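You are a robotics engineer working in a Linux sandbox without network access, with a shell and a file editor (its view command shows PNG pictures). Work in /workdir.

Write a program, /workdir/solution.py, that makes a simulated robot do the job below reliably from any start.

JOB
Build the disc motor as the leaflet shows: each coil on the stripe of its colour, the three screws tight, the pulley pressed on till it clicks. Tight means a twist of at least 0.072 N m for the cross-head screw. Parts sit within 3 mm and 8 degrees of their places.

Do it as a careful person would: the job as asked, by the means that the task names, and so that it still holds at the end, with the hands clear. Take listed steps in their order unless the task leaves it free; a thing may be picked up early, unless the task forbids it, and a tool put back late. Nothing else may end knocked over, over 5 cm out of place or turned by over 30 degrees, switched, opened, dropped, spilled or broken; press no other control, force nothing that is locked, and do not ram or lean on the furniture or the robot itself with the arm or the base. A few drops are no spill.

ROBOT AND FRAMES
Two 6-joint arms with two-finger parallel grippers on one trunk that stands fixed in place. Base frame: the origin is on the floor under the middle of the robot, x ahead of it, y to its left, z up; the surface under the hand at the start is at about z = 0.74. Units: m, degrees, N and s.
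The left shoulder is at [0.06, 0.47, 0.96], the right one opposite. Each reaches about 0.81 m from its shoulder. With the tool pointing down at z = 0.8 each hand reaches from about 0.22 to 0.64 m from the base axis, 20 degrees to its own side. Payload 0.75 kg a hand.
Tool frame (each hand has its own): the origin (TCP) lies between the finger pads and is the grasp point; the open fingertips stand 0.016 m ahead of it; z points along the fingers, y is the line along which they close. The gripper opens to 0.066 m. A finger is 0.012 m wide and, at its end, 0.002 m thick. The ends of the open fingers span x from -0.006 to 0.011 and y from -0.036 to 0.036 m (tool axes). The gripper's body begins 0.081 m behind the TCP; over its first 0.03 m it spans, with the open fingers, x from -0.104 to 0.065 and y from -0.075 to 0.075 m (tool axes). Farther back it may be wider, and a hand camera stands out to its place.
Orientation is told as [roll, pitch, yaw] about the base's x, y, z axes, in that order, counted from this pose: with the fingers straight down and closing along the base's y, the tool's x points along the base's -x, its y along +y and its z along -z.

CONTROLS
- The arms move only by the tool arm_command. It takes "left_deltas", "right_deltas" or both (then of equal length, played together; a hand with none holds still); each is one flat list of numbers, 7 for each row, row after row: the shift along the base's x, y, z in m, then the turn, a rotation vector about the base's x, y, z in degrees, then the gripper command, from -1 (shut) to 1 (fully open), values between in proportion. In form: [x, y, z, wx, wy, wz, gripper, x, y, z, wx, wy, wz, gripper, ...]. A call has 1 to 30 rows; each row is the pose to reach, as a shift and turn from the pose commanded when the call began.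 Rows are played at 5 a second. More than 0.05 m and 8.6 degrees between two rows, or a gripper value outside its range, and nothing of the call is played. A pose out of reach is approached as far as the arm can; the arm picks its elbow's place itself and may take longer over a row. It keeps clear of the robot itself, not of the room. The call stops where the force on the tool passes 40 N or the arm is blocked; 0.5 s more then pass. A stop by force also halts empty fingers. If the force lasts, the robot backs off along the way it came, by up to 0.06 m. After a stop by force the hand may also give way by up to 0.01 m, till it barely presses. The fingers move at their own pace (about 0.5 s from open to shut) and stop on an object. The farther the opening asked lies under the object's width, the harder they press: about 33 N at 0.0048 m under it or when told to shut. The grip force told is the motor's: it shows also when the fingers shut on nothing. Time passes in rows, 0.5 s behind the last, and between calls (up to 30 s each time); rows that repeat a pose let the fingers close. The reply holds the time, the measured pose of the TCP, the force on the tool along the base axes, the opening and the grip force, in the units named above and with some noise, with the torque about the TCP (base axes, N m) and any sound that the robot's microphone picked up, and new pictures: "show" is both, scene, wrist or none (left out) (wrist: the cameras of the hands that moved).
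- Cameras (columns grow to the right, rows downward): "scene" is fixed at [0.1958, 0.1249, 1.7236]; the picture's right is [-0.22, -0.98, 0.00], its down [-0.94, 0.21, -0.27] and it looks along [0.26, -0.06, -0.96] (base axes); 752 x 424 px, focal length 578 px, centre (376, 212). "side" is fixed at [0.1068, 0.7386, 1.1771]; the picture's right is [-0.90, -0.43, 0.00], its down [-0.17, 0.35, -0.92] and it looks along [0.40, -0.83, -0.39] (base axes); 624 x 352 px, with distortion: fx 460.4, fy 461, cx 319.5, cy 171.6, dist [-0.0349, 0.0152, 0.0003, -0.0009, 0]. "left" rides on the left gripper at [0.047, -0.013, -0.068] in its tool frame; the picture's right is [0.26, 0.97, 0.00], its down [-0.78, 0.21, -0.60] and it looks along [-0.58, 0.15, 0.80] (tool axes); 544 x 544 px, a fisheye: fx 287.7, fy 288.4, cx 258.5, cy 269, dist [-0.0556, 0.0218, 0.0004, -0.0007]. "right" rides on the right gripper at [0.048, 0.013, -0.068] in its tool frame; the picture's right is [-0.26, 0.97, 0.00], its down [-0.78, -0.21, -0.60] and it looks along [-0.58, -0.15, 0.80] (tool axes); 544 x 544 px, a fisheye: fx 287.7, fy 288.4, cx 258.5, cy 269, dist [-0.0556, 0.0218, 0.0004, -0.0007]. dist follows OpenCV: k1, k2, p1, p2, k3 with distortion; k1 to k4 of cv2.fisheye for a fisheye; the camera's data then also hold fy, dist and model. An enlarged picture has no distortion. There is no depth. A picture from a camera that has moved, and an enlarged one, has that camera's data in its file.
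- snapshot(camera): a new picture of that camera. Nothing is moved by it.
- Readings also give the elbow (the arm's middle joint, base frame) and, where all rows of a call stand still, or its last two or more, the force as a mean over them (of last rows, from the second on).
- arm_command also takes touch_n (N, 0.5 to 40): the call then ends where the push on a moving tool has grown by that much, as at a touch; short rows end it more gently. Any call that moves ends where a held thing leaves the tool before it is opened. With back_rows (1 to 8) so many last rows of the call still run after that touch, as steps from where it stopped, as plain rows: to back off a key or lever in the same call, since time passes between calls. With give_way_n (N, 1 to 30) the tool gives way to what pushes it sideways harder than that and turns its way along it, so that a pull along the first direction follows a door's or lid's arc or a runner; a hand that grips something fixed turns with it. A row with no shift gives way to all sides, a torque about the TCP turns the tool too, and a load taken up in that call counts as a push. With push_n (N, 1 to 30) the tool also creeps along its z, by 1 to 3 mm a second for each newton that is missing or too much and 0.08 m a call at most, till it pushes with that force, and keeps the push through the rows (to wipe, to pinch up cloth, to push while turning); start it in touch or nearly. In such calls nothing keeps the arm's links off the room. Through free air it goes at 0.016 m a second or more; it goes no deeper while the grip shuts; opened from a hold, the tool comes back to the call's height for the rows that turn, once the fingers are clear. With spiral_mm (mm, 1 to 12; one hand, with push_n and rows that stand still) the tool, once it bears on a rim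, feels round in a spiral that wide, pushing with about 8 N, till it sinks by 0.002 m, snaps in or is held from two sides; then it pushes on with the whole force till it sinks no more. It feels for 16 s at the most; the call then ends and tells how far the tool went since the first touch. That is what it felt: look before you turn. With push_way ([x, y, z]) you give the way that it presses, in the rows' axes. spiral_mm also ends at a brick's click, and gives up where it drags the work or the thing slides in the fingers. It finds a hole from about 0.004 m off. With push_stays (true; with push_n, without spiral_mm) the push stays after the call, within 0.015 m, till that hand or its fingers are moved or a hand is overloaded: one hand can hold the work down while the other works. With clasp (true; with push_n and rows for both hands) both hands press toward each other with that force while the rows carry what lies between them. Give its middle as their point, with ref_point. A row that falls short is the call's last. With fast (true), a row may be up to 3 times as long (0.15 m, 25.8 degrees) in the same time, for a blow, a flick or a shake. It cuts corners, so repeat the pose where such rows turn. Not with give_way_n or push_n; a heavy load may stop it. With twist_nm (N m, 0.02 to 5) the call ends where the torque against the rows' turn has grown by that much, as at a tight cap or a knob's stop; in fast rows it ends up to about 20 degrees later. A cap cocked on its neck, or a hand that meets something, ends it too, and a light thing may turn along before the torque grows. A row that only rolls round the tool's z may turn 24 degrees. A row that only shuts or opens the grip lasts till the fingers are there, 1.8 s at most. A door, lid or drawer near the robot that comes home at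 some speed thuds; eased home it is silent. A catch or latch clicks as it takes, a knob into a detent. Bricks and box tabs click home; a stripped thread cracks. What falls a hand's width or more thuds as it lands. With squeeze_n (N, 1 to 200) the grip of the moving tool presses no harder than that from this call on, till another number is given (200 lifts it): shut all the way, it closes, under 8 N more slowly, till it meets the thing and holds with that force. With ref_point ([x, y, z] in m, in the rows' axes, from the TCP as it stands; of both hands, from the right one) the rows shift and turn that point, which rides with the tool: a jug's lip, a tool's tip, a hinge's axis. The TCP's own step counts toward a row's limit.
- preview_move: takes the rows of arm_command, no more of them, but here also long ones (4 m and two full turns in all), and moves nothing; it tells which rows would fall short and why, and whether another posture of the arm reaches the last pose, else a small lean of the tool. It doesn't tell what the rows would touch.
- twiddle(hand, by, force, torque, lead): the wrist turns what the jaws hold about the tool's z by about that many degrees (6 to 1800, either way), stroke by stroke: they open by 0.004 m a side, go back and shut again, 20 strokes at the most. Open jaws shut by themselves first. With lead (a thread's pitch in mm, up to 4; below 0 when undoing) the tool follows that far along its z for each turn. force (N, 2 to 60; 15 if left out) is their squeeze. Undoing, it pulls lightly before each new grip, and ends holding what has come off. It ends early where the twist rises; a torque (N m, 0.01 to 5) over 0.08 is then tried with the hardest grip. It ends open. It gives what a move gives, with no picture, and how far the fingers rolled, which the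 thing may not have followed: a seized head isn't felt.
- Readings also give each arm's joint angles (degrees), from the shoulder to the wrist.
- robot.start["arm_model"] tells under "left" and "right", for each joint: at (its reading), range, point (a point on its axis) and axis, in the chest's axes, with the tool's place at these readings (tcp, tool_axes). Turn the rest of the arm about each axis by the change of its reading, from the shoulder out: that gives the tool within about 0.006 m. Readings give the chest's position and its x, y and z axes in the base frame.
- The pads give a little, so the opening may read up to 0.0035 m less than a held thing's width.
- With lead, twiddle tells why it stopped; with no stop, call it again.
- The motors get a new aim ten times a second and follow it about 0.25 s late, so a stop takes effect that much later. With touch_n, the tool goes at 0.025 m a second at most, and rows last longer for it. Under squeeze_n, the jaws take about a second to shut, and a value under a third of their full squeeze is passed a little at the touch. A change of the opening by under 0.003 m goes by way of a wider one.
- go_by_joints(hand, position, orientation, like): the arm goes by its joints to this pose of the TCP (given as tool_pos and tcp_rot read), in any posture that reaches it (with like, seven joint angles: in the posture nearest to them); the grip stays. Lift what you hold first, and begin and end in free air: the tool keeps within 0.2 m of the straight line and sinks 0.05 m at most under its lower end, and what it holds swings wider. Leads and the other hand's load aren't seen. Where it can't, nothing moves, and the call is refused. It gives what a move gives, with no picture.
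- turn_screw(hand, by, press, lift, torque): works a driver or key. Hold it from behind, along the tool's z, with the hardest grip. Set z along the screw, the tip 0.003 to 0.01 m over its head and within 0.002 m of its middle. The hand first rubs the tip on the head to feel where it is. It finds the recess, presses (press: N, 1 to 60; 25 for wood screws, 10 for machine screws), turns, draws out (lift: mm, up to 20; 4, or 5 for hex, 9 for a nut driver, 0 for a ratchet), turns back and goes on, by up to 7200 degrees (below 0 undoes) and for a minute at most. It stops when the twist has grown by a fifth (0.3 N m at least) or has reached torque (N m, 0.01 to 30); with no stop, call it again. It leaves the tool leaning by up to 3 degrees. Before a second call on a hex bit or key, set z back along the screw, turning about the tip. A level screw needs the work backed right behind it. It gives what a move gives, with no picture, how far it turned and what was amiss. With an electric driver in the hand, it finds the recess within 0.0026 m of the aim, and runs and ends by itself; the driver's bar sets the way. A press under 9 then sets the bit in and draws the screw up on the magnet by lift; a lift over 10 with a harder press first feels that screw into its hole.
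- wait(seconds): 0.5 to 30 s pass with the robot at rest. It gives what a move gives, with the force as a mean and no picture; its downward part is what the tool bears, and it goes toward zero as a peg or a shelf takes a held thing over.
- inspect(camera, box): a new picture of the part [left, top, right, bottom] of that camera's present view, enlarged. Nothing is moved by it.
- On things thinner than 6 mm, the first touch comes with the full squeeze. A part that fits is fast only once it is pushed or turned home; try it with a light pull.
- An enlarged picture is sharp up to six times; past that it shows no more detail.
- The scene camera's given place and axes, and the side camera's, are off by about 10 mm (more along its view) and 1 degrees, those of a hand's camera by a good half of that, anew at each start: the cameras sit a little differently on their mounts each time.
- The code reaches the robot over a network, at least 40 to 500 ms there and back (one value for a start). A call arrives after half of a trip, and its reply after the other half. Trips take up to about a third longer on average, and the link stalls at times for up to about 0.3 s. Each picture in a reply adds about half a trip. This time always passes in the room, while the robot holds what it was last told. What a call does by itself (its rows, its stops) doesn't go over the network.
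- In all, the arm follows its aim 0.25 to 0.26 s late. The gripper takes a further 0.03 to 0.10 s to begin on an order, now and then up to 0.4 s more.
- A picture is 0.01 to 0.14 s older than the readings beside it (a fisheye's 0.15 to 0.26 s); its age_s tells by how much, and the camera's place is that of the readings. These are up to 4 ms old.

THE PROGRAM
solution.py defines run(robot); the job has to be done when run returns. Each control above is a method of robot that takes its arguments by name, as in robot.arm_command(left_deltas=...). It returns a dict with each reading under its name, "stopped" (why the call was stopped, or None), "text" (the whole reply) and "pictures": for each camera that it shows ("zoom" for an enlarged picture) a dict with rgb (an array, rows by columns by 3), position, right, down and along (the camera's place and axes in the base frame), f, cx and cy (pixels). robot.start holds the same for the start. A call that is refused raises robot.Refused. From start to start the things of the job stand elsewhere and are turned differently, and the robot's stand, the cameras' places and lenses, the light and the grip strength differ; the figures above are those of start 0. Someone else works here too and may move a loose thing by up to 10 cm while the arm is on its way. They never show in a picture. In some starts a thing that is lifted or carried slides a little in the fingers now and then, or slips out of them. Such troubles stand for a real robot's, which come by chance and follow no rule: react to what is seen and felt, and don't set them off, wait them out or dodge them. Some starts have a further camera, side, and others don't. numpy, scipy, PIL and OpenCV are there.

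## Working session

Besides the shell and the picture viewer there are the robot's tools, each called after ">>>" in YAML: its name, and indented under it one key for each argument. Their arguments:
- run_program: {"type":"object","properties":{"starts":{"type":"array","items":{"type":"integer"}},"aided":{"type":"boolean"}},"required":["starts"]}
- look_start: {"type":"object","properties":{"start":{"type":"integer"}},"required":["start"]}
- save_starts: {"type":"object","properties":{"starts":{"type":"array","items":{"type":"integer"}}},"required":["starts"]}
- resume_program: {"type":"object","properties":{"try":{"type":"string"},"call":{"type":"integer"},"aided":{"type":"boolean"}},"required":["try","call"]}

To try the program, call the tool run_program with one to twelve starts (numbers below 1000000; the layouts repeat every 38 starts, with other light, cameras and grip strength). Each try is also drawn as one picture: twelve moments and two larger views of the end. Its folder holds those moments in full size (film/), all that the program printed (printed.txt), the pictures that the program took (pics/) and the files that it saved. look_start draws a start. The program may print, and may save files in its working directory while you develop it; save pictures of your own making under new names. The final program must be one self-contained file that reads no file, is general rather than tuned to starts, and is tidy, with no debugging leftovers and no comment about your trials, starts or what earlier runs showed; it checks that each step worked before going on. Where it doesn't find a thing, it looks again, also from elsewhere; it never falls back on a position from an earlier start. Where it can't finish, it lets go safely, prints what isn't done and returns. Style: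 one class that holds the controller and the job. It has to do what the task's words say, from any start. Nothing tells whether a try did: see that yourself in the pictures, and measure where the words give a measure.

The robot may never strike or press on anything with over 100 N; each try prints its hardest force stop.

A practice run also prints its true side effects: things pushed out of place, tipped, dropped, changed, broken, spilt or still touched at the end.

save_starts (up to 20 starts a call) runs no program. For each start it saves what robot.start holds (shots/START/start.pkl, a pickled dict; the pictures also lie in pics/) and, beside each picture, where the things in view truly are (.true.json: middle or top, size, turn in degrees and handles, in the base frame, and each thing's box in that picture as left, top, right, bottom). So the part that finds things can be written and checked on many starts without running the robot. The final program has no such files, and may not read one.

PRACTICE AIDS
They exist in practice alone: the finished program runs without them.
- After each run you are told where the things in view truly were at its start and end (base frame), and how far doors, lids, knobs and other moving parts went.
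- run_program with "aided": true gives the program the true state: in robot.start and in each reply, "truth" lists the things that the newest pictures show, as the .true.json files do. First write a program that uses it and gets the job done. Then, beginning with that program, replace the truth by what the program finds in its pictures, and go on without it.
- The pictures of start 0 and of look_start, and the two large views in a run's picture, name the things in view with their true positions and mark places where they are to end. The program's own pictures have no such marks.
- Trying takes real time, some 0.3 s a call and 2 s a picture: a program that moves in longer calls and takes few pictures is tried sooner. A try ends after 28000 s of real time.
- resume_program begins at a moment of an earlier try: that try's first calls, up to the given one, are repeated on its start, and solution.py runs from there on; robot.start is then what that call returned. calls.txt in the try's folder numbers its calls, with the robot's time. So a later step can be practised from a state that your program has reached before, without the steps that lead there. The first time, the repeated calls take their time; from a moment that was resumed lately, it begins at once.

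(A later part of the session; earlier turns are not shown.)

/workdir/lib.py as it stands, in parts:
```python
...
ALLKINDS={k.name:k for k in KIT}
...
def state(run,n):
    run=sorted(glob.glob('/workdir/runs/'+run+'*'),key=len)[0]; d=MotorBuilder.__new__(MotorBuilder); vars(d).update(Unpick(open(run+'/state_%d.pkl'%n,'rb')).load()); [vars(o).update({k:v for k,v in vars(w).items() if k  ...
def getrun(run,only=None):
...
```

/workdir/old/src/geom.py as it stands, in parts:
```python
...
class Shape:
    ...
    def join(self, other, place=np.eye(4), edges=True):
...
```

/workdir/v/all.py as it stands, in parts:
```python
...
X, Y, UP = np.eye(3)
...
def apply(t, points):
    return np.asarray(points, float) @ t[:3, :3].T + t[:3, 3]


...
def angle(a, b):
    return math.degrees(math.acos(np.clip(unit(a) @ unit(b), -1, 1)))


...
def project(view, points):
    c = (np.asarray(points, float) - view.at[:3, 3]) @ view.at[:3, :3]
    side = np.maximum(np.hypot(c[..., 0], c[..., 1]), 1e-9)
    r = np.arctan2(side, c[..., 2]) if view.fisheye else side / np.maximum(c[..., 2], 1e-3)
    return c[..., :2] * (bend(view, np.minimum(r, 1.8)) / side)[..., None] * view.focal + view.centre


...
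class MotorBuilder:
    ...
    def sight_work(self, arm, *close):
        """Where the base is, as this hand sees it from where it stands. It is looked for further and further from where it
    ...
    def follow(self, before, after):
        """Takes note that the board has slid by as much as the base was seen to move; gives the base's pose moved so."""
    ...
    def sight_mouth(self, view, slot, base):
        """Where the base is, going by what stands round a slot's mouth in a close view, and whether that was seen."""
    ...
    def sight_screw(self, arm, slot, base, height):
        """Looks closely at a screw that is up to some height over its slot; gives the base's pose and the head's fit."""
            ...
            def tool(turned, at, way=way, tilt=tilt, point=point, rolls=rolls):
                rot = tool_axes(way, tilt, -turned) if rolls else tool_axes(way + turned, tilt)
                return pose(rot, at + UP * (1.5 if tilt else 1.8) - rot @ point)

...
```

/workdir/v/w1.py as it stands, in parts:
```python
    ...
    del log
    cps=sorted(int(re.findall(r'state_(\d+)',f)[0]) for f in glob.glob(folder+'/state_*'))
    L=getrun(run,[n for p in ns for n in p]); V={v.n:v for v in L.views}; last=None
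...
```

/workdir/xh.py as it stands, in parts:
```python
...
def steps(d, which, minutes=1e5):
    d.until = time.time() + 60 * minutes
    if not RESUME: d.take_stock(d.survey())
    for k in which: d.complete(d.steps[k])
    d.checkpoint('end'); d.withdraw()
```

```bash
cd /workdir && cat > v/w2.py <<'EOF'
# replay the new sight_screw / sight_mouth on the stored pictures
exec(open('/workdir/lib.py').read())
import re
for s in eval(sys.argv[1]):
    run='034_start%d'%s; folder='/workdir/runs/'+run
    notes=open(folder+'/notes.txt').read().split('\n')
    print(s,[l for l in notes if ' lug' in l or ' head' in l][:8]); break
EOF
python3 v/w2.py "[27]"; sed -n '/sight_lug/,+12p' old/src_ctx11/q_put.py | head -60; grep -n -E ' lug| head|^[0-9]+ t[0-9]+ screw|CHECK|fan' runs/034_start27/notes.txt | sed -n '14,70p' | cut -c1-170
```

```text
27 ['355 t740  lug 0.63 182 [ 0.07  0.05 -0.26]', '368 t757  lug 0.72 315 [-0.3  -0.31 -0.14]', '368 t757  head 0.69 138 [5.38 0.08 0.7 ] [-0.13  0.25 -0.61]', '377 t776  lug 0.55 204 [ 0.05  0.12 -0.15]', '388 t792  lug 0.53 304 [ 0.23  0.3  -0.48]', '388 t792  head 0.59 136 [5.75 0.22 0.51] [ 0.25  0.51 -0.56]', '403 t837  lug 0.49 139 [ 0.27  0.09 -0.46]', '413 t850  lug 0.54 257 [ 0.2  -0.05 -0.34]']
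    def sight_lug(self, view, slot, base, screw):
        """Where the base is, going by the plate's arm at a screw's slot in a close view; the screw hides some of it."""
        view = view_with(view, screens=np.r_[view.screens, apply(screw, SCREW.shape.faces)])
        guesses = [shifted(base @ slot.seat, (x, y, 0)) for x, y in product((-2, 0, 2), repeat=2)]
        found = best_fit(POST_TOP, guesses, [view], firmness((1.5, 1.5, 0.4), 0.3), (1.5, 1, 0.7), 400)
        self.note(' lug', found.score, found.count, (found.at - base @ slot.seat)[:3, 3])
        return shifted(base, (found.at - base @ slot.seat)[:3, 3]) if found.score > 0.45 else base

    def insert(self, arm, end):
        """Brings the held part into its slot, measuring anew for each try; gives the base's pose if it went in. The depth at
        which a screw stalls beside its hole tells how far along the camera's sight that was misjudged."""
        slot, kind, bias = end.slot, arm.held.kind, np.zeros(3)
        self.travel(arm, shifted(end.seat, UP * (slot.entry + slot.hover)) @ inv(arm.hold))
                base = self.sight_lug(close, slot, base, close.tool @ arm.hold)
            seat = shifted(lined_up(kind, base @ slot.seat, tool_of(arm) @ arm.hold), bias)
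            depth = self.enter(arm, shifted(seat, polar(0.45 * math.sqrt(max(peck - 1, 0)), 137.5 * peck)), slot.entry)
            if slot.entry <= 5 and (depth > 0.3 * slot.entry or peck > 2):
                return base
            if depth > 2.5:
                self.lower(arm, seat, slot.until)
                self.sight_hold(arm, np.r_[apply(base, self.frame().faces), self.fitted_faces(base)])
                foot = pose(None, UP * kind.foot)
                height, aside, turned = misfit(kind, tool_of(arm) @ arm.hold @ foot, seat @ foot)
                self.note(' in', height, aside, turned)
                if height < slot.entry - 2.5 and aside < 4 and turned < 12:
                    return base
        base = self.sight_lug(view, slot, base, shifted(base @ slot.seat, UP * height / 2))
        guesses = [shifted(base @ slot.seat, UP * h) for h in np.arange(0, max(height, 0) + 1, 1.5)]
        found = best_fit(head_shape(), guesses, [view], firmness((0.3, 0.3, 1), 1), (1.5, 1, 0.6), 300)
        found.view = view
        self.note(' head', found.score, found.count, np.array(misfit(SCREW, found.at, base @ slot.seat)), offset(base, self.base)[:3])
        return base, found

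    def sight_slot(self, arm, slot, base, height):
        """Looks closely at a part that is up to some height over its slot; gives the base's pose and the part's fit. It is
        taken to be askew only where that explains the picture clearly better."""
        kind, seat = slot.kind, base @ slot.seat
        if kind is SCREW:
            return self.sight_screw(arm, slot, base, height)
254:298 t643 CHECKPOINT 
279:325 t685 CHECKPOINT 
296:346 t720 CHECKPOINT 
305:355 t740  lug 0.63 182 [ 0.07  0.05 -0.26]
315:368 t757  lug 0.72 315 [-0.3  -0.31 -0.14]
316:368 t757  head 0.69 138 [5.38 0.08 0.7 ] [-0.13  0.25 -0.61]
317:368 t757 CHECKPOINT 
326:377 t776  lug 0.55 204 [ 0.05  0.12 -0.15]
334:388 t792  lug 0.53 304 [ 0.23  0.3  -0.48]
335:388 t792  head 0.59 136 [5.75 0.22 0.51] [ 0.25  0.51 -0.56]
336:388 t792 CHECKPOINT 
341:390 t799 CHECKPOINT 
346:392 t819 CHECKPOINT 
359:403 t837  lug 0.49 139 [ 0.27  0.09 -0.46]
367:413 t850  lug 0.54 257 [ 0.2  -0.05 -0.34]
368:413 t850  head 0.63 135 [5.5  0.35 0.17] [ 0.67  0.3  -0.7 ]
369:413 t850 CHECKPOINT 
370:413 t850 fan right 4 150 300 3.82
372:417 t860  lug 0.71 225 [-0.22 -0.09 -0.17]
373:417 t860  head 0.65 138 [4.44 0.13 0.7 ] [ 0.23 -0.17 -0.26]
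374:417 t860 screw 0 4.44 16.25 16.25 0
375:418 t863  at head [ 0.53 -1.01  1.46]
377:425 t875  lug 0.6 228 [-0.27 -1.77  0.09]
378:425 t875  head 0.64 137 [3.73 0.25 0.5 ] [ 0.18 -1.85 -0.01]
379:425 t875 screw 1 3.73 -9.64 -25.89 0
380:425 t875  at head [ 0.17  0.02 -0.27]
382:432 t888  lug 0.61 212 [-0.27 -0.93 -0.16]
383:432 t888  head 0.63 137 [3.25 0.57 0.27] [ 0.18 -1.01 -0.25]
384:432 t888 screw 2 3.25 -42.53 -32.89 0
385:432 t888  at head [0.19 1.05 1.24]
387:439 t901  lug 0.66 203 [ 0.1   0.29 -0.14]
388:439 t901  head 0.63 137 [2.75 0.45 0.22] [ 0.56  0.21 -0.23]
389:439 t901 screw 3 2.75 23.81 -23.66 0
390:439 t901  at head [-0.15  0.86  0.29]
392:446 t913  lug 0.64 204 [-0.33 -0.47 -0.2 ]
393:446 t913  head 0.65 137 [1.96 0.54 0.53] [ 0.12 -0.55 -0.29]
394:446 t913 screw 4 1.96 -5.5 -29.32 0
398:449 t918  at head [0.16 0.27 0.79]
400:456 t930  lug 0.65 200 [-0.1  -0.06 -0.14]
401:456 t930  head 0.65 137 [1.3  0.56 0.42] [ 0.35 -0.14 -0.23]
402:456 t930 screw 5 1.3 -41.34 -35.84 0
403:456 t930  at head [-0.22  0.89  0.98]
405:463 t942  lug 0.66 202 [-0.02 -0.23 -0.27]
406:463 t942  head 0.64 137 [0.39 0.62 0.66] [ 0.43 -0.31 -0.36]
407:463 t942 screw 6 0.39 22.99 -25.67 0
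411:466 t947  at head [0.13 0.08 1.02]
413:469 t953  lug 0.69 204 [ 0.23  0.05 -0.04]
414:469 t953  head 0.64 137 [0.07 0.63 1.47] [ 0.68 -0.03 -0.13]
415:469 t953 screw 7 0.07 -28.62 38.39 0
419:472 t958  at head [-1.09  0.03  2.2 ]
421:475 t964  lug 0.65 208 [-0.31 -0.2  -0.03]
422:475 t964  head 0.63 137 [-0.5   0.71  1.95] [ 0.14 -0.28 -0.13]
423:475 t964 screw 8 -0.5 20.57 -40.81 0
425:476 t966  at head [0.45 0.81 0.95]
427:479 t972  lug 0.67 201 [-0.15  0.57 -0.08]
428:479 t972  head 0.61 138 [-0.95  0.47  2.3 ] [ 0.31  0.49 -0.17]
429:479 t972 screw 9 -0.95 -10.18 -30.75 0
```

```bash
cd /workdir && cat > v/w2.py <<'EOF'
# replay the new sight_screw / sight_mouth on the stored pictures
exec(open('/workdir/lib.py').read())
import re
for s in eval(sys.argv[1]):
    run='034_start%d'%s; folder='/workdir/runs/'+run
    N={}
    for l in open(folder+'/notes.txt'):
        w=l.replace('[',' ').replace(']',' ').split()
        if len(w)>3 and w[2] in('lug','head'): N.setdefault(int(w[0]),{})[w[2]]=[float(x) for x in w[3:]]
    ns=sorted(N)[:int(sys.argv[2])]
    cps=sorted(int(re.findall(r'state_(\d+)',f)[0]) for f in glob.glob(folder+'/state_*'))
    lastcp=None
    for k in range(0,len(ns),40):
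      L=getrun(run,ns[k:k+40]+[n-1 for n in ns[k:k+40]]); V={v.n:v for v in L.views}
      for n in ns[k:k+40]:
        cp=max(c for c in cps if c<n)
        if cp!=lastcp: d=state(run,cp); base=d.base; lastcp=cp
        if abs(np.linalg.det(d.base[:3,:3])-1)>1e-3: break
        v=V[n] if 'head' in N[n] else V[n-1]; arm=v.arm=[a for a in d.arms if a.hand==v.hand][0]
        arm.held=Record(kind=ALLKINDS[v.held]) if v.held else None; arm.hold=v.hold
        slot=min(d.steps[5],key=lambda sl:angle(v.at[:3,2],apply(d.base@sl.seat,UP*8)-v.at[:3,3]))
        notes=[]; d.note=lambda *a:notes.append(a); d.look=lambda *a:v; t=time.process_time()
        if 'head' in N[n]:
            base,f=d.sight_screw(arm,slot,base,max(N[n]['head'][2],0)+1.5); extra='head was %.2f h %.2f now %.2f h %.2f n %d'%(N[n]['head'][0],N[n]['head'][2],f.score,notes[-1][3][0],f.count)
        else: base,_=d.sight_mouth(v,slot,base); extra=''
        print(s,n,v.held,'lug was %.2f/%d'%tuple(N[n]['lug'][:2]),'now',' '.join('%.2f/%d'%a[1:3] for a in notes if a[0]==' lug'),[a for a in notes if a[0]==' lug'][-1][3],extra,'%.1fs'%(time.process_time()-t),flush=True)
EOF
(timeout 560 python3 v/w2.py "range(26,32)" 110 > v/w2a.txt 2>&1 &) ; timeout 560 python3 v/w2.py "range(32,38)" 110 > v/w2b.txt 2>&1; sleep 20; cat v/w2a.txt v/w2b.txt | wc -l; head -20 v/w2a.txt; cat v/w2a.txt v/w2b.txt | grep -E '/.*/.*/' | wc -l
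```

```text
661
26 352 screw lug was 0.56/253 now 0.57/253 [0.72 0.38 0.07]  0.1s
26 362 None lug was 0.64/315 now 0.66/301 [-0.3   0.02 -0.83] head was 0.55 h 5.75 now 0.55 h 5.90 n 138 0.2s
26 373 screw lug was 0.50/172 now 0.49/172 [ 0.64  1.27 -0.48]  0.1s
26 387 None lug was 0.46/323 now 0.46/327 [ 0.28  0.03 -0.72] head was 0.69 h 5.60 now 0.69 h 5.40 n 132 0.2s
26 398 screw lug was 0.65/144 now 0.65/143 [1.68 1.69 0.5 ]  0.1s
26 408 None lug was 0.48/255 now 0.49/252 [ 0.1  -0.17 -0.95] head was 0.65 h 5.26 now 0.64 h 5.19 n 109 0.2s
26 411 None lug was 0.50/305 now 0.51/292 [-0.04  2.37  0.25] head was 0.59 h 4.70 now 0.60 h 4.86 n 105 0.2s
26 417 None lug was 0.49/268 now 0.49/272 [-0.35 -0.38  0.73] head was 0.68 h 4.53 now 0.68 h 4.55 n 102 0.2s
26 420 None lug was 0.39/278 now 0.39/282 0.39/283 [ 0.23 -0.48 -1.54] head was 0.68 h 2.75 now 0.69 h 2.42 n 102 1.1s
26 425 None lug was 0.47/276 now 0.45/282 [-0.28 -0.95 -0.61] head was 0.67 h 4.07 now 0.67 h 4.06 n 102 0.2s
26 429 None lug was 0.44/264 now 0.41/269 0.42/270 [-0.18 -0.78  0.57] head was 0.70 h 3.74 now 0.70 h 4.09 n 102 1.1s
26 432 None lug was 0.39/263 now 0.39/267 0.40/268 [-0.1  -0.47 -0.03] head was 0.71 h 3.19 now 0.71 h 3.50 n 102 1.1s
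26 435 None lug was 0.42/259 now 0.42/264 [-0.21 -0.98 -0.01] head was 0.70 h 2.84 now 0.70 h 3.44 n 102 0.2s
26 438 None lug was 0.46/261 now 0.45/264 [-0.03 -0.8   0.09] head was 0.70 h 3.27 now 0.69 h 3.22 n 102 0.1s
26 443 None lug was 0.47/255 now 0.47/258 [-0.1   0.11  0.13] head was 0.68 h 3.00 now 0.68 h 3.04 n 102 0.2s
26 446 None lug was 0.48/268 now 0.46/284 [0.3  0.63 1.17] head was 0.68 h 3.06 now 0.68 h 3.05 n 102 0.2s
26 450 None lug was 0.46/285 now 0.46/292 [0.69 0.41 0.63] head was 0.64 h 2.87 now 0.63 h 2.69 n 103 0.2s
26 454 None lug was 0.47/270 now 0.49/278 [-0.32 -0.71 -0.1 ] head was 0.65 h 2.23 now 0.64 h 2.05 n 103 0.2s
26 458 None lug was 0.48/267 now 0.48/276 [-0.41 -0.46 -1.34] head was 0.66 h 1.83 now 0.66 h 1.67 n 102 0.1s
26 464 None lug was 0.49/263 now 0.48/269 [-0.25  0.72 -0.25] head was 0.67 h 1.68 now 0.67 h 1.65 n 103 0.1s
106
```

```bash
cd /workdir && cat v/w2a.txt v/w2b.txt | grep -E '/.*/.*/' | cut -c1-150; cat v/w2a.txt v/w2b.txt | awk '{split($8,a,"/"); s[$1]+=a[1]; n[$1]++} END{for(k in s) print k, s[k]/n[k], n[k]}'
```

```text
26 420 None lug was 0.39/278 now 0.39/282 0.39/283 [ 0.23 -0.48 -1.54] head was 0.68 h 2.75 now 0.69 h 2.42 n 102 1.1s
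26 429 None lug was 0.44/264 now 0.41/269 0.42/270 [-0.18 -0.78  0.57] head was 0.70 h 3.74 now 0.70 h 4.09 n 102 1.1s
26 432 None lug was 0.39/263 now 0.39/267 0.40/268 [-0.1  -0.47 -0.03] head was 0.71 h 3.19 now 0.71 h 3.50 n 102 1.1s
26 482 None lug was 0.44/259 now 0.41/269 0.40/269 [ 0.56  1.14 -0.11] head was 0.69 h 1.16 now 0.69 h 1.52 n 102 1.1s
26 488 None lug was 0.41/257 now 0.39/268 0.39/269 [-0.36  0.93  0.03] head was 0.62 h 0.86 now 0.62 h 1.21 n 103 1.1s
26 583 None lug was 0.14/234 now 0.12/235 0.49/190 [14.59 10.42 -0.09] head was 0.07 h 1.12 now 0.77 h 3.04 n 136 1.0s
26 587 None lug was 0.14/254 now 0.14/293 0.46/179 [14.82 12.01 -0.4 ] head was 0.07 h 5.87 now 0.77 h 3.29 n 138 1.0s
27 368 None lug was 0.72/315 now 0.00/0 0.00/0 [-18. -18.   0.] head was 0.69 h 5.38 now 0.00 h 0.00 n 0 0.2s
27 707 screwdriver lug was 0.55/317 now 0.00/0 0.00/0 [-18. -18.   0.] head was 0.85 h 0.62 now 0.00 h 0.00 n 0 0.2s
27 717 screwdriver lug was 0.53/318 now 0.00/0 0.00/0 [-18. -18.   0.] head was 0.87 h 0.81 now 0.00 h 0.00 n 0 0.2s
27 721 screwdriver lug was 0.75/237 now 0.00/0 0.00/0 [-18. -18.   0.] head was 0.88 h 0.11 now 0.00 h 0.00 n 0 0.2s
27 731 screwdriver lug was 0.74/239 now 0.00/0 0.00/0 [-18. -18.   0.] head was 0.90 h 0.09 now 0.00 h 0.00 n 0 0.2s
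28 610 None lug was 0.18/223 now 0.16/232 0.49/224 [11.7  11.62  0.21] head was 0.15 h -0.66 now 0.81 h 3.87 n 136 1.0s
28 614 None lug was 0.12/271 now 0.16/253 0.50/285 [12.37 12.64 -0.42] head was 0.11 h -1.72 now 0.75 h 4.34 n 138 1.1s
29 655 None lug was 0.06/230 now 0.06/250 0.56/273 [ 6.42  3.11 -0.35] head was 0.11 h -1.56 now 0.67 h 0.77 n 136 1.0s
29 659 None lug was 0.78/270 now 0.07/234 0.63/318 [ 6.95  2.97 -0.24] head was 0.87 h 0.70 now 0.87 h 0.75 n 137 1.0s
29 763 None lug was 0.18/207 now 0.19/210 0.51/215 [-3.38 -3.19  0.3 ] head was 0.10 h -1.65 now 0.82 h 0.21 n 134 1.0s
29 767 None lug was 0.71/258 now 0.41/279 0.66/284 [ 3.46 -0.05 -0.47] head was 0.87 h 0.86 now 0.87 h 0.89 n 137 1.0s
29 777 None lug was 0.04/206 now 0.04/203 0.49/190 [ 7.84  5.25 -0.31] head was 0.06 h 1.80 now 0.63 h 0.67 n 62 1.0s
29 781 None lug was 0.05/272 now 0.22/212 0.59/292 [12.02  4.97 -0.3 ] head was 0.12 h -0.10 now 0.83 h 0.81 n 138 1.0s
30 382 screw lug was 0.71/202 now 0.00/0 0.05/19 [-17.62  12.79  -0.  ]  0.2s
30 394 None lug was 0.75/333 now 0.00/0 0.00/0 [-18. -18.   0.] head was 0.75 h 5.04 now 0.00 h 0.00 n 0 0.2s
30 562 None lug was 0.44/268 now 0.41/277 0.41/277 [ 0.17 -0.73  0.29] head was 0.75 h -0.37 now 0.75 h 0.07 n 102 1.1s
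30 787 None lug was 0.22/156 now 0.17/201 0.48/152 [ 6.88 -4.54  0.13] head was 0.07 h -0.23 now 0.66 h 1.72 n 52 1.0s
30 791 None lug was 0.69/163 now 0.13/219 0.33/224 [ 7.74 -3.18 -1.03] head was 0.47 h 0.93 now 0.06 h -0.79 n 138 1.0s
30 798 None lug was 0.65/142 now 0.10/195 0.35/190 [ 8.81 -4.17 -0.89] head was 0.64 h 0.70 now 0.08 h 2.59 n 135 1.0s
30 803 None lug was 0.69/149 now 0.09/205 0.34/194 [10.01 -4.53 -1.  ] head was 0.60 h 0.57 now 0.05 h -0.01 n 135 1.0s
30 808 None lug was 0.78/147 now 0.07/193 0.40/208 [10.12 -4.89 -1.02] head was 0.53 h 0.48 now 0.07 h 0.59 n 117 1.0s
30 813 None lug was 0.67/141 now 0.07/168 0.34/200 [11.12 -5.29  0.14] head was 0.61 h 0.86 now 0.09 h 3.68 n 134 1.0s
30 821 None lug was 0.78/135 now 0.08/156 0.33/196 [11.2  -4.74 -1.34] head was 0.66 h 0.54 now 0.10 h 3.52 n 134 1.0s
30 826 None lug was 0.66/146 now 0.07/190 0.32/193 [11.79 -4.47 -1.34] head was 0.64 h 0.94 now 0.11 h 3.60 n 135 1.0s
30 832 None lug was 0.70/143 now 0.10/159 0.33/208 [13.23 -5.27 -1.38] head was 0.66 h 0.47 now 0.08 h 1.71 n 135 1.0s
30 837 None lug was 0.68/143 now 0.08/169 0.36/205 [13.8  -6.09  0.13] head was 0.66 h 0.69 now 0.11 h 3.90 n 133 0.9s
30 841 None lug was 0.67/161 now 0.07/158 0.38/224 [15.14 -6.62 -0.88] head was 0.55 h 0.55 now 0.11 h 4.30 n 65 1.0s
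30 848 None lug was 0.63/176 now 0.08/154 0.27/239 [15.67 -7.9  -0.18] head was 0.68 h 0.24 now 0.08 h 2.66 n 40 1.0s
30 856 None lug was 0.70/133 now 0.09/148 0.35/207 [14.95 -5.24 -0.22] head was 0.65 h 1.06 now 0.08 h 1.04 n 104 1.0s
30 863 None lug was 0.74/146 now 0.09/157 0.37/212 [15.82 -6.09 -1.06] head was 0.55 h 0.71 now 0.10 h 1.86 n 77 1.0s
30 869 None lug was 0.72/146 now 0.09/162 0.35/220 [16.34 -6.87 -0.8 ] head was 0.53 h 0.61 now 0.12 h 3.66 n 68 1.0s
30 874 None lug was 0.71/135 now 0.09/155 0.31/210 [16.36 -5.29 -1.11] head was 0.66 h 0.79 now 0.09 h 0.45 n 100 1.0s
30 878 None lug was 0.43/149 now 0.07/166 0.20/227 [17.17 -6.09  0.05] head was 0.49 h 4.34 now 0.12 h 6.78 n 60 1.0s
30 883 None lug was 0.59/162 now 0.09/161 0.35/216 [17.58 -6.99 -0.59] head was 0.61 h 1.04 now 0.08 h 3.78 n 47 1.0s
30 890 None lug was 0.72/137 now 0.10/154 0.29/211 [17.04 -6.67 -0.72] head was 0.56 h 0.38 now 0.07 h 2.40 n 25 1.0s
30 897 None lug was 0.54/169 now 0.07/161 0.24/233 [17.51 -7.43 -0.25] head was 0.66 h -0.70 now 0.00 h 0.00 n 0 1.0s
30 904 None lug was 0.69/147 now 0.08/147 0.26/223 [17.39 -7.22  0.69] head was 0.60 h 0.27 now 0.00 h 0.00 n 0 0.9s
30 911 None lug was 0.60/161 now 0.09/158 0.30/237 [17.43 -7.02  0.62] head was 0.64 h 1.50 now 0.00 h 0.00 n 0 0.9s
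30 916 None lug was 0.66/151 now 0.09/162 0.34/217 [17.98 -7.05 -0.13] head was 0.60 h 0.87 now 0.07 h 2.44 n 51 0.9s
30 921 None lug was 0.60/183 now 0.09/162 0.34/249 [18.66 -8.34 -0.15] head was 0.72 h 1.54 now 0.03 h 3.07 n 30 0.9s
30 928 None lug was 0.71/179 now 0.08/167 0.24/249 [17.83 -8.32  0.22] head was 0.80 h 0.45 now 0.00 h 1.79 n 0 0.9s
30 936 None lug was 0.34/184 now 0.07/158 0.22/242 [17.68 -9.89 -0.1 ] head was 0.25 h -1.43 now 0.02 h 2.64 n 38 0.9s
30 940 None lug was 0.63/164 now 0.12/209 0.31/218 [ 7.41 -3.55 -0.95] head was 0.49 h 0.80 now 0.06 h -0.45 n 138 1.0s
30 947 None lug was 0.78/121 now 0.18/190 0.32/108 [-10.41  -6.1   -0.18] head was 0.55 h 0.34 now 0.09 h 1.22 n 99 0.9s
30 951 None lug was 0.60/164 now 0.07/214 0.23/194 [ 9.76 -4.01 -1.  ] head was 0.57 h 0.83 now 0.03 h 1.28 n 136 0.9s
30 962 None lug was 0.65/159 now 0.05/183 0.30/231 [10.45 -4.71 -0.11] head was 0.64 h 1.07 now 0.04 h 1.15 n 111 1.0s
30 973 None lug was 0.67/180 now 0.04/197 0.26/235 [11.25 -5.71  0.43] head was 0.74 h 0.58 now 0.04 h 0.70 n 95 1.0s
30 980 None lug was 0.51/162 now 0.08/186 0.27/95 [ -4.16 -13.19   0.03] head was 0.50 h 3.37 now 0.07 h 4.30 n 72 0.9s
30 990 None lug was 0.51/175 now 0.04/160 0.17/99 [ -5.16 -10.52   0.02] head was 0.53 h 5.11 now 0.06 h 1.12 n 93 1.0s
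30 1000 None lug was 0.66/188 now 0.05/193 0.34/231 [10.8  -4.98  0.04] head was 0.71 h 0.95 now 0.04 h 0.02 n 104 1.0s
30 1009 None lug was 0.81/153 now 0.06/316 0.37/214 [10.86 -4.93 -0.7 ] head was 0.79 h 0.66 now 0.03 h 4.65 n 136 1.0s
30 1016 None lug was 0.72/147 now 0.08/205 0.21/92 [-13.66   2.91   0.09] head was 0.56 h 1.78 now 0.05 h 1.62 n 113 0.9s
30 1023 None lug was 0.69/136 now 0.07/159 0.25/224 [ 9.99 -4.26 -0.23] head was 0.60 h 0.58 now 0.06 h 0.67 n 87 1.0s
30 1030 None lug was 0.74/169 now 0.05/159 0.35/230 [11.34 -4.58 -0.01] head was 0.81 h 1.06 now 0.05 h 0.63 n 103 1.0s
30 1037 None lug was 0.65/146 now 0.08/147 0.32/205 [11.99 -4.94 -0.4 ] head was 0.68 h 0.91 now 0.05 h 3.67 n 113 0.9s
30 1044 None lug was 0.75/141 now 0.07/152 0.28/100 [ -4.22 -10.37   0.67] head was 0.55 h 0.41 now 0.09 h 1.19 n 90 0.9s
30 1048 None lug was 0.50/163 now 0.10/150 0.20/207 [13.52 -4.86 -0.71] head was 0.58 h 1.16 now 0.05 h 0.54 n 105 0.9s
31 407 screw lug was 0.78/210 now 0.00/0 0.08/42 [-21.26 -12.42  -0.01]  0.3s
31 421 None lug was 0.74/405 now 0.00/0 0.00/0 [-18. -18.   0.] head was 0.75 h 5.09 now 0.00 h 0.00 n 0 0.2s
31 432 screw lug was 0.68/202 now 0.14/64 0.18/66 [-16.66   0.83   0.05]  0.6s
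31 448 None lug was 0.63/429 now 0.00/0 0.09/30 [-17.99  15.68   0.02] head was 0.70 h 4.87 now 0.00 h 0.00 n 0 0.3s
31 541 None lug was 0.14/137 now 0.29/102 0.39/114 [ 5.51 -3.63  0.02] head was 0.19 h 2.02 now 0.25 h 2.71 n 93 0.9s
31 545 None lug was 0.63/183 now 0.08/179 0.65/196 [ 8.41 -5.39 -0.42] head was 0.76 h 1.23 now 0.76 h 1.46 n 101 1.0s
31 611 None lug was 0.30/152 now 0.40/72 0.45/117 [ 10.15 -17.11   0.52] head was 0.65 h 0.43 now 0.00 h 0.00 n 0 0.8s
32 604 None lug was 0.12/167 now 0.12/170 0.59/183 [11.24 10.15 -0.45] head was 0.06 h 2.54 now 0.92 h 3.98 n 55 1.0s
32 608 None lug was 0.22/245 now 0.14/238 0.50/255 [14.11 10.69  0.05] head was 0.12 h 3.38 now 0.79 h 3.68 n 138 1.0s
33 522 None lug was 0.67/301 now 0.00/0 0.00/0 [-18. -18.   0.] head was 0.87 h 4.90 now 0.00 h 0.00 n 0 0.2s
33 570 None lug was 0.31/274 now 0.33/270 0.33/269 [-0.05 -0.24 -0.59] head was 0.47 h 4.30 now 0.47 h 4.35 n 136 1.1s
33 599 None lug was 0.11/263 now 0.10/263 0.67/281 [ 5.15  4.85 -0.41] head was 0.22 h 4.53 now 0.00 h 0.00 n 0 1.0s
33 603 None lug was 0.64/228 now 0.08/209 0.54/268 [ 4.68  4.72 -0.21] head was 0.70 h 2.85 now 0.69 h 2.81 n 137 1.0s
33 616 None lug was 0.66/240 now 0.29/267 0.57/288 [4.95 2.15 0.01] head was 0.71 h 2.13 now 0.71 h 2.11 n 137 1.1s
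33 634 None lug was 0.40/229 now 0.41/235 0.63/243 [-3.36 -0.37  0.  ] head was 0.23 h 4.68 now 0.78 h 0.66 n 135 1.1s
33 797 None lug was 0.48/234 now 0.42/237 0.41/236 [-1.21  0.05 -0.14] head was 0.61 h 4.11 now 0.61 h 5.33 n 135 1.0s
33 805 None lug was 0.48/239 now 0.41/235 0.42/234 [-1.11 -0.33  0.12] head was 0.65 h 3.55 now 0.65 h 4.78 n 134 1.0s
33 813 None lug was 0.50/226 now 0.40/227 0.40/227 [-0.92  0.06  0.2 ] head was 0.63 h 2.79 now 0.63 h 3.99 n 135 1.0s
33 830 None lug was 0.52/220 now 0.40/237 0.40/240 [ 0.21 -0.25  0.29] head was 0.65 h 1.47 now 0.65 h 2.47 n 135 1.0s
33 840 None lug was 0.51/226 now 0.38/248 0.37/246 [ 0.43  0.32 -0.1 ] head was 0.59 h 0.56 now 0.59 h 0.92 n 135 1.0s
33 846 None lug was 0.50/262 now 0.40/284 0.40/283 [ 0.59  0.24 -0.11] head was 0.56 h 0.86 now 0.53 h 1.31 n 135 1.0s
33 854 None lug was 0.50/227 now 0.36/246 0.36/247 [ 0.37 -0.07  0.  ] head was 0.64 h -0.03 now 0.64 h 0.67 n 135 1.0s
33 860 None lug was 0.47/233 now 0.38/245 0.38/244 [-0.54 -0.83  0.05] head was 0.64 h -0.15 now 0.64 h 0.95 n 135 1.0s
33 866 None lug was 0.47/232 now 0.35/247 0.36/247 [-0.35 -0.53 -0.03] head was 0.64 h -0.06 now 0.64 h 0.89 n 135 1.0s
33 897 screwdriver lug was 0.55/343 now 0.00/0 0.00/0 [-18. -18.   0.] head was 0.86 h 0.25 now 0.00 h 0.00 n 0 0.2s
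33 911 screwdriver lug was 0.56/356 now 0.00/0 0.08/30 [-10.77  18.53   0.  ] head was 0.86 h 0.47 now 0.00 h 0.00 n 0 0.3s
33 915 screwdriver lug was 0.75/276 now 0.00/0 0.00/0 [-18. -18.   0.] head was 0.86 h -0.65 now 0.00 h 0.00 n 0 0.2s
33 924 screwdriver lug was 0.75/265 now 0.00/0 0.00/0 [-18. -18.   0.] head was 0.89 h -0.39 now 0.00 h 0.00 n 0 0.2s
34 411 None lug was 0.74/324 now 0.00/0 0.00/0 [-18. -18.   0.] head was 0.78 h 5.29 now 0.00 h 0.00 n 0 0.2s
34 1150 None lug was 0.21/215 now 0.20/209 0.49/206 [-4.38 -2.07  0.03] head was 0.14 h 2.05 now 0.85 h 0.63 n 134 1.0s
35 618 None lug was 0.21/291 now 0.30/293 0.49/308 [ 4.1   2.51 -0.08] head was 0.10 h 1.13 now 0.68 h 1.06 n 137 1.0s
35 654 None lug was 0.49/299 now 0.42/318 0.43/317 [ 2.41  3.09 -0.11] head was 0.60 h 5.69 now 0.60 h 5.79 n 136 1.1s
35 662 None lug was 0.44/280 now 0.40/285 0.40/284 [-0.46 -0.61  0.12] head was 0.73 h 4.17 now 0.73 h 4.89 n 133 1.0s
35 670 None lug was 0.51/253 now 0.40/270 0.43/271 [-0.87 -0.61  0.1 ] head was 0.72 h 3.37 now 0.72 h 3.95 n 133 1.0s
35 702 None lug was 0.52/242 now 0.39/258 0.39/258 [-0.14  0.22 -0.19] head was 0.60 h 0.90 now 0.60 h 1.04 n 134 1.0s
35 709 None lug was 0.48/264 now 0.40/269 0.40/279 [-0.17 -0.01 -0.27] head was 0.71 h 0.44 now 0.71 h 0.23 n 134 1.0s
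35 715 None lug was 0.53/254 now 0.38/272 0.40/271 [ 0.1   0.16 -0.3 ] head was 0.71 h -0.02 now 0.72 h 0.07 n 134 1.0s
35 719 None lug was 0.45/241 now 0.38/256 0.39/258 [-0.19 -0.05 -0.28] head was 0.73 h 0.20 now 0.73 h -0.00 n 134 1.0s
35 731 screwdriver lug was 0.62/314 now 0.00/0 0.00/0 [-18. -18.   0.] head was 0.87 h 0.96 now 0.00 h 0.00 n 0 0.2s
35 745 screwdriver lug was 0.62/310 now 0.00/0 0.00/0 [-18. -18.   0.] head was 0.88 h 0.92 now 0.00 h 0.00 n 0 0.2s
35 749 screwdriver lug was 0.57/312 now 0.10/310 0.47/350 [ 7.25  3.8  -0.44] head was 0.83 h 0.84 now 0.84 h 0.75 n 125 1.1s
35 762 screwdriver lug was 0.65/381 now 0.00/0 0.00/0 [-18. -18.   0.] head was 0.85 h 0.56 now 0.00 h 0.00 n 0 0.3s
35 776 screwdriver lug was 0.65/377 now 0.00/0 0.00/0 [-18. -18.   0.] head was 0.86 h 0.85 now 0.00 h 0.00 n 0 0.2s
36 474 None lug was 0.64/217 now 0.40/257 0.53/267 [ 2.92  0.08 -0.59] head was 0.73 h 0.38 now 0.73 h 0.46 n 132 1.0s
37 399 None lug was 0.75/347 now 0.00/0 0.00/0 [-18. -18.   0.] head was 0.69 h 5.05 now 0.00 h 0.00 n 0 0.2s
26 0.46075 40
27 0.479423 52
28 0.518684 38
29 0.52 59
30 0.358818 110
31 0.523684 38
32 0.564211 38
33 0.425 54
34 0.558636 110
35 0.484706 68
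36 0.580556 36
37 0.51 34
```

```bash
cd /workdir && cat > v/w2.py <<'EOF'
# replay the new sight_screw / sight_mouth on the stored pictures
exec(open('/workdir/lib.py').read())
import re
for s in eval(sys.argv[1]):
    run='034_start%d'%s; folder='/workdir/runs/'+run
    N={}
    for l in open(folder+'/notes.txt'):
        w=l.replace('[',' ').replace(']',' ').split()
        if len(w)>3 and w[2] in('lug','head','work'): N.setdefault(int(w[0]),{})[w[2]]=[float(x) for x in w[3:]]
    first=min(n for n in N if 'lug' in N[n]); ns=[n for n in sorted(N) if n>=first][:int(sys.argv[2])]
    cps=sorted(int(re.findall(r'state_(\d+)',f)[0]) for f in glob.glob(folder+'/state_*'))
    lastcp=None
    for k in range(0,len(ns),40):
      L=getrun(run,ns[k:k+40]+[n-1 for n in ns[k:k+40]]); V={v.n:v for v in L.views}
      for n in ns[k:k+40]:
        cp=max(c for c in cps if c<n)
        if cp!=lastcp: d=state(run,cp); base=d.base; lastcp=cp
        if abs(np.linalg.det(d.base[:3,:3])-1)>1e-3: break
        v=V[n]; arm=v.arm=[a for a in d.arms if a.hand==v.hand][0]
        arm.held=Record(kind=ALLKINDS[v.held]) if v.held else None; arm.hold=v.hold
        notes=[]; d.note=lambda *a:notes.append(a); d.look=lambda *a:v; t=time.process_time()
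        if 'work' in N[n]:
            try: base=d.sight_work(arm)
            except RuntimeError: pass
            if 'lug' not in N[n]: continue
            v=V[n-1]; v.arm=arm
        slot=min(d.steps[5],key=lambda sl:np.linalg.norm(project(v,apply(base@sl.seat,UP*8))-v.size/2)+np.linalg.norm(apply(base@sl.seat,UP*8)-v.tool[:3,3])*3)
        if 'head' in N[n]:
            seen,f=d.sight_screw(arm,slot,base,max(N[n]['head'][2],0)+1.5); base=d.follow(base,seen); extra='head was %.2f h %.2f now %.2f h %.2f n %d'%(N[n]['head'][0],N[n]['head'][2],f.score,notes[-1][3][0],f.count)
        else: base,_=d.sight_mouth(v,slot,base); extra=''
        print(s,n,v.held,'lug was %.2f/%d'%tuple(N[n]['lug'][:2]),'now',' '.join('%.2f/%d'%a[1:3] for a in notes if a[0]==' lug'),[a for a in notes if a[0]==' lug'][-1][3],extra,'%.1fs'%(time.process_time()-t),flush=True)
EOF
(timeout 560 python3 v/w2.py "range(26,32)" 110 > v/w2a.txt 2>&1 &) ; timeout 560 python3 v/w2.py "range(32,38)" 110 > v/w2b.txt 2>&1; sleep 10; cat v/w2a.txt v/w2b.txt | wc -l;  cat v/w2a.txt v/w2b.txt | grep -E '/.*/.*/' | cut -c1-150
```

```text
675
26 420 None lug was 0.39/278 now 0.39/279 0.39/280 [ 0.33 -0.18 -1.36] head was 0.68 h 2.75 now 0.68 h 2.76 n 102 1.1s
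26 432 None lug was 0.39/263 now 0.39/267 0.39/268 [ 0.08  0.32 -0.32] head was 0.71 h 3.19 now 0.71 h 3.38 n 102 1.1s
26 435 None lug was 0.42/259 now 0.41/263 0.41/264 [-0.01 -0.15 -0.33] head was 0.70 h 2.84 now 0.71 h 3.07 n 102 1.0s
26 488 None lug was 0.41/257 now 0.39/266 0.39/267 [-0.9  -0.19 -0.27] head was 0.62 h 0.86 now 0.63 h 0.46 n 103 1.1s
26 583 None lug was 0.14/234 now 0.14/237 0.49/190 [14.52 10.42 -0.61] head was 0.07 h 1.12 now 0.76 h 2.81 n 136 1.0s
28 610 None lug was 0.18/223 now 0.18/223 0.48/222 [11.69 11.58 -0.28] head was 0.15 h -0.66 now 0.81 h 3.75 n 136 1.0s
29 655 None lug was 0.06/230 now 0.07/249 0.56/271 [ 6.4   3.13 -0.98] head was 0.11 h -1.56 now 0.67 h 0.70 n 136 1.0s
29 763 None lug was 0.18/207 now 0.19/206 0.51/212 [-3.5  -3.16  0.  ] head was 0.10 h -1.65 now 0.82 h 0.14 n 134 0.9s
29 777 None lug was 0.04/206 now 0.04/205 0.49/190 [ 7.89  5.2  -0.84] head was 0.06 h 1.80 now 0.63 h 0.44 n 63 0.9s
30 787 None lug was 0.22/156 now 0.22/155 0.54/125 [ 6.64 -4.4  -0.52] head was 0.07 h -0.23 now 0.69 h 1.16 n 52 0.9s
30 936 None lug was 0.34/184 now 0.34/184 0.35/161 [14.32  3.98  0.14] head was 0.25 h -1.43 now 0.25 h -1.46 n 138 1.0s
31 541 None lug was 0.14/137 now 0.28/118 0.39/128 [ 4.07 -3.42  0.65] head was 0.19 h 2.02 now 0.27 h 2.89 n 92 0.9s
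31 611 None lug was 0.30/152 now 0.36/64 0.39/118 [  9.71 -17.04   0.46] head was 0.65 h 0.43 now 0.69 h 0.57 n 93 0.8s
31 617 None lug was 0.34/168 now 0.42/69 0.42/69 [ 2.29 -0.79  0.37] head was 0.47 h 0.62 now 0.63 h 0.70 n 93 0.8s
31 624 None lug was 0.41/165 now 0.42/75 0.44/79 [ 2.26 -1.31  0.37] head was 0.33 h 0.96 now 0.61 h -0.04 n 93 0.8s
31 659 None lug was 0.29/161 now 0.36/64 0.44/106 [ 13.19 -17.76   0.24] head was 0.24 h -0.06 now 0.00 h 0.00 n 0 0.8s
32 604 None lug was 0.12/167 now 0.12/167 0.58/182 [11.2  10.13 -1.02] head was 0.06 h 2.54 now 0.92 h 3.99 n 56 1.0s
33 570 None lug was 0.31/274 now 0.33/270 0.33/269 [-0.04 -0.23 -0.61] head was 0.47 h 4.30 now 0.47 h 4.46 n 136 1.1s
33 599 None lug was 0.11/263 now 0.12/240 0.67/281 [ 5.13  4.86 -0.42] head was 0.22 h 4.53 now 0.00 h 0.00 n 0 1.0s
33 612 None lug was 0.41/246 now 0.41/249 0.41/249 [ 0.3  -2.72 -0.41] head was 0.19 h 1.12 now 0.19 h 1.07 n 136 1.1s
33 634 None lug was 0.40/229 now 0.41/237 0.64/244 [-3.37 -0.36  0.  ] head was 0.23 h 4.68 now 0.78 h 0.63 n 135 1.0s
33 690 None lug was 0.38/234 now 0.38/234 0.55/249 [-3.17 -0.11  0.28] head was 0.23 h 4.00 now 0.65 h -0.52 n 136 1.0s
34 802 None lug was 0.51/204 now 0.42/218 0.42/218 [ 0.32  0.3  -0.47] head was 0.84 h 0.67 now 0.84 h 0.18 n 135 1.0s
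34 1150 None lug was 0.21/215 now 0.22/217 0.52/212 [-4.39 -2.06  0.14] head was 0.14 h 2.05 now 0.85 h 0.76 n 134 1.0s
35 618 None lug was 0.21/291 now 0.24/294 0.48/309 [ 4.12  2.54 -0.95] head was 0.10 h 1.13 now 0.68 h 0.98 n 137 1.0s
35 662 None lug was 0.44/280 now 0.41/278 0.40/277 [-0.28 -0.53 -0.17] head was 0.73 h 4.17 now 0.73 h 4.22 n 133 1.0s
35 670 None lug was 0.51/253 now 0.41/269 0.41/266 [-0.7  -0.53 -0.22] head was 0.72 h 3.37 now 0.72 h 3.54 n 133 1.0s
```

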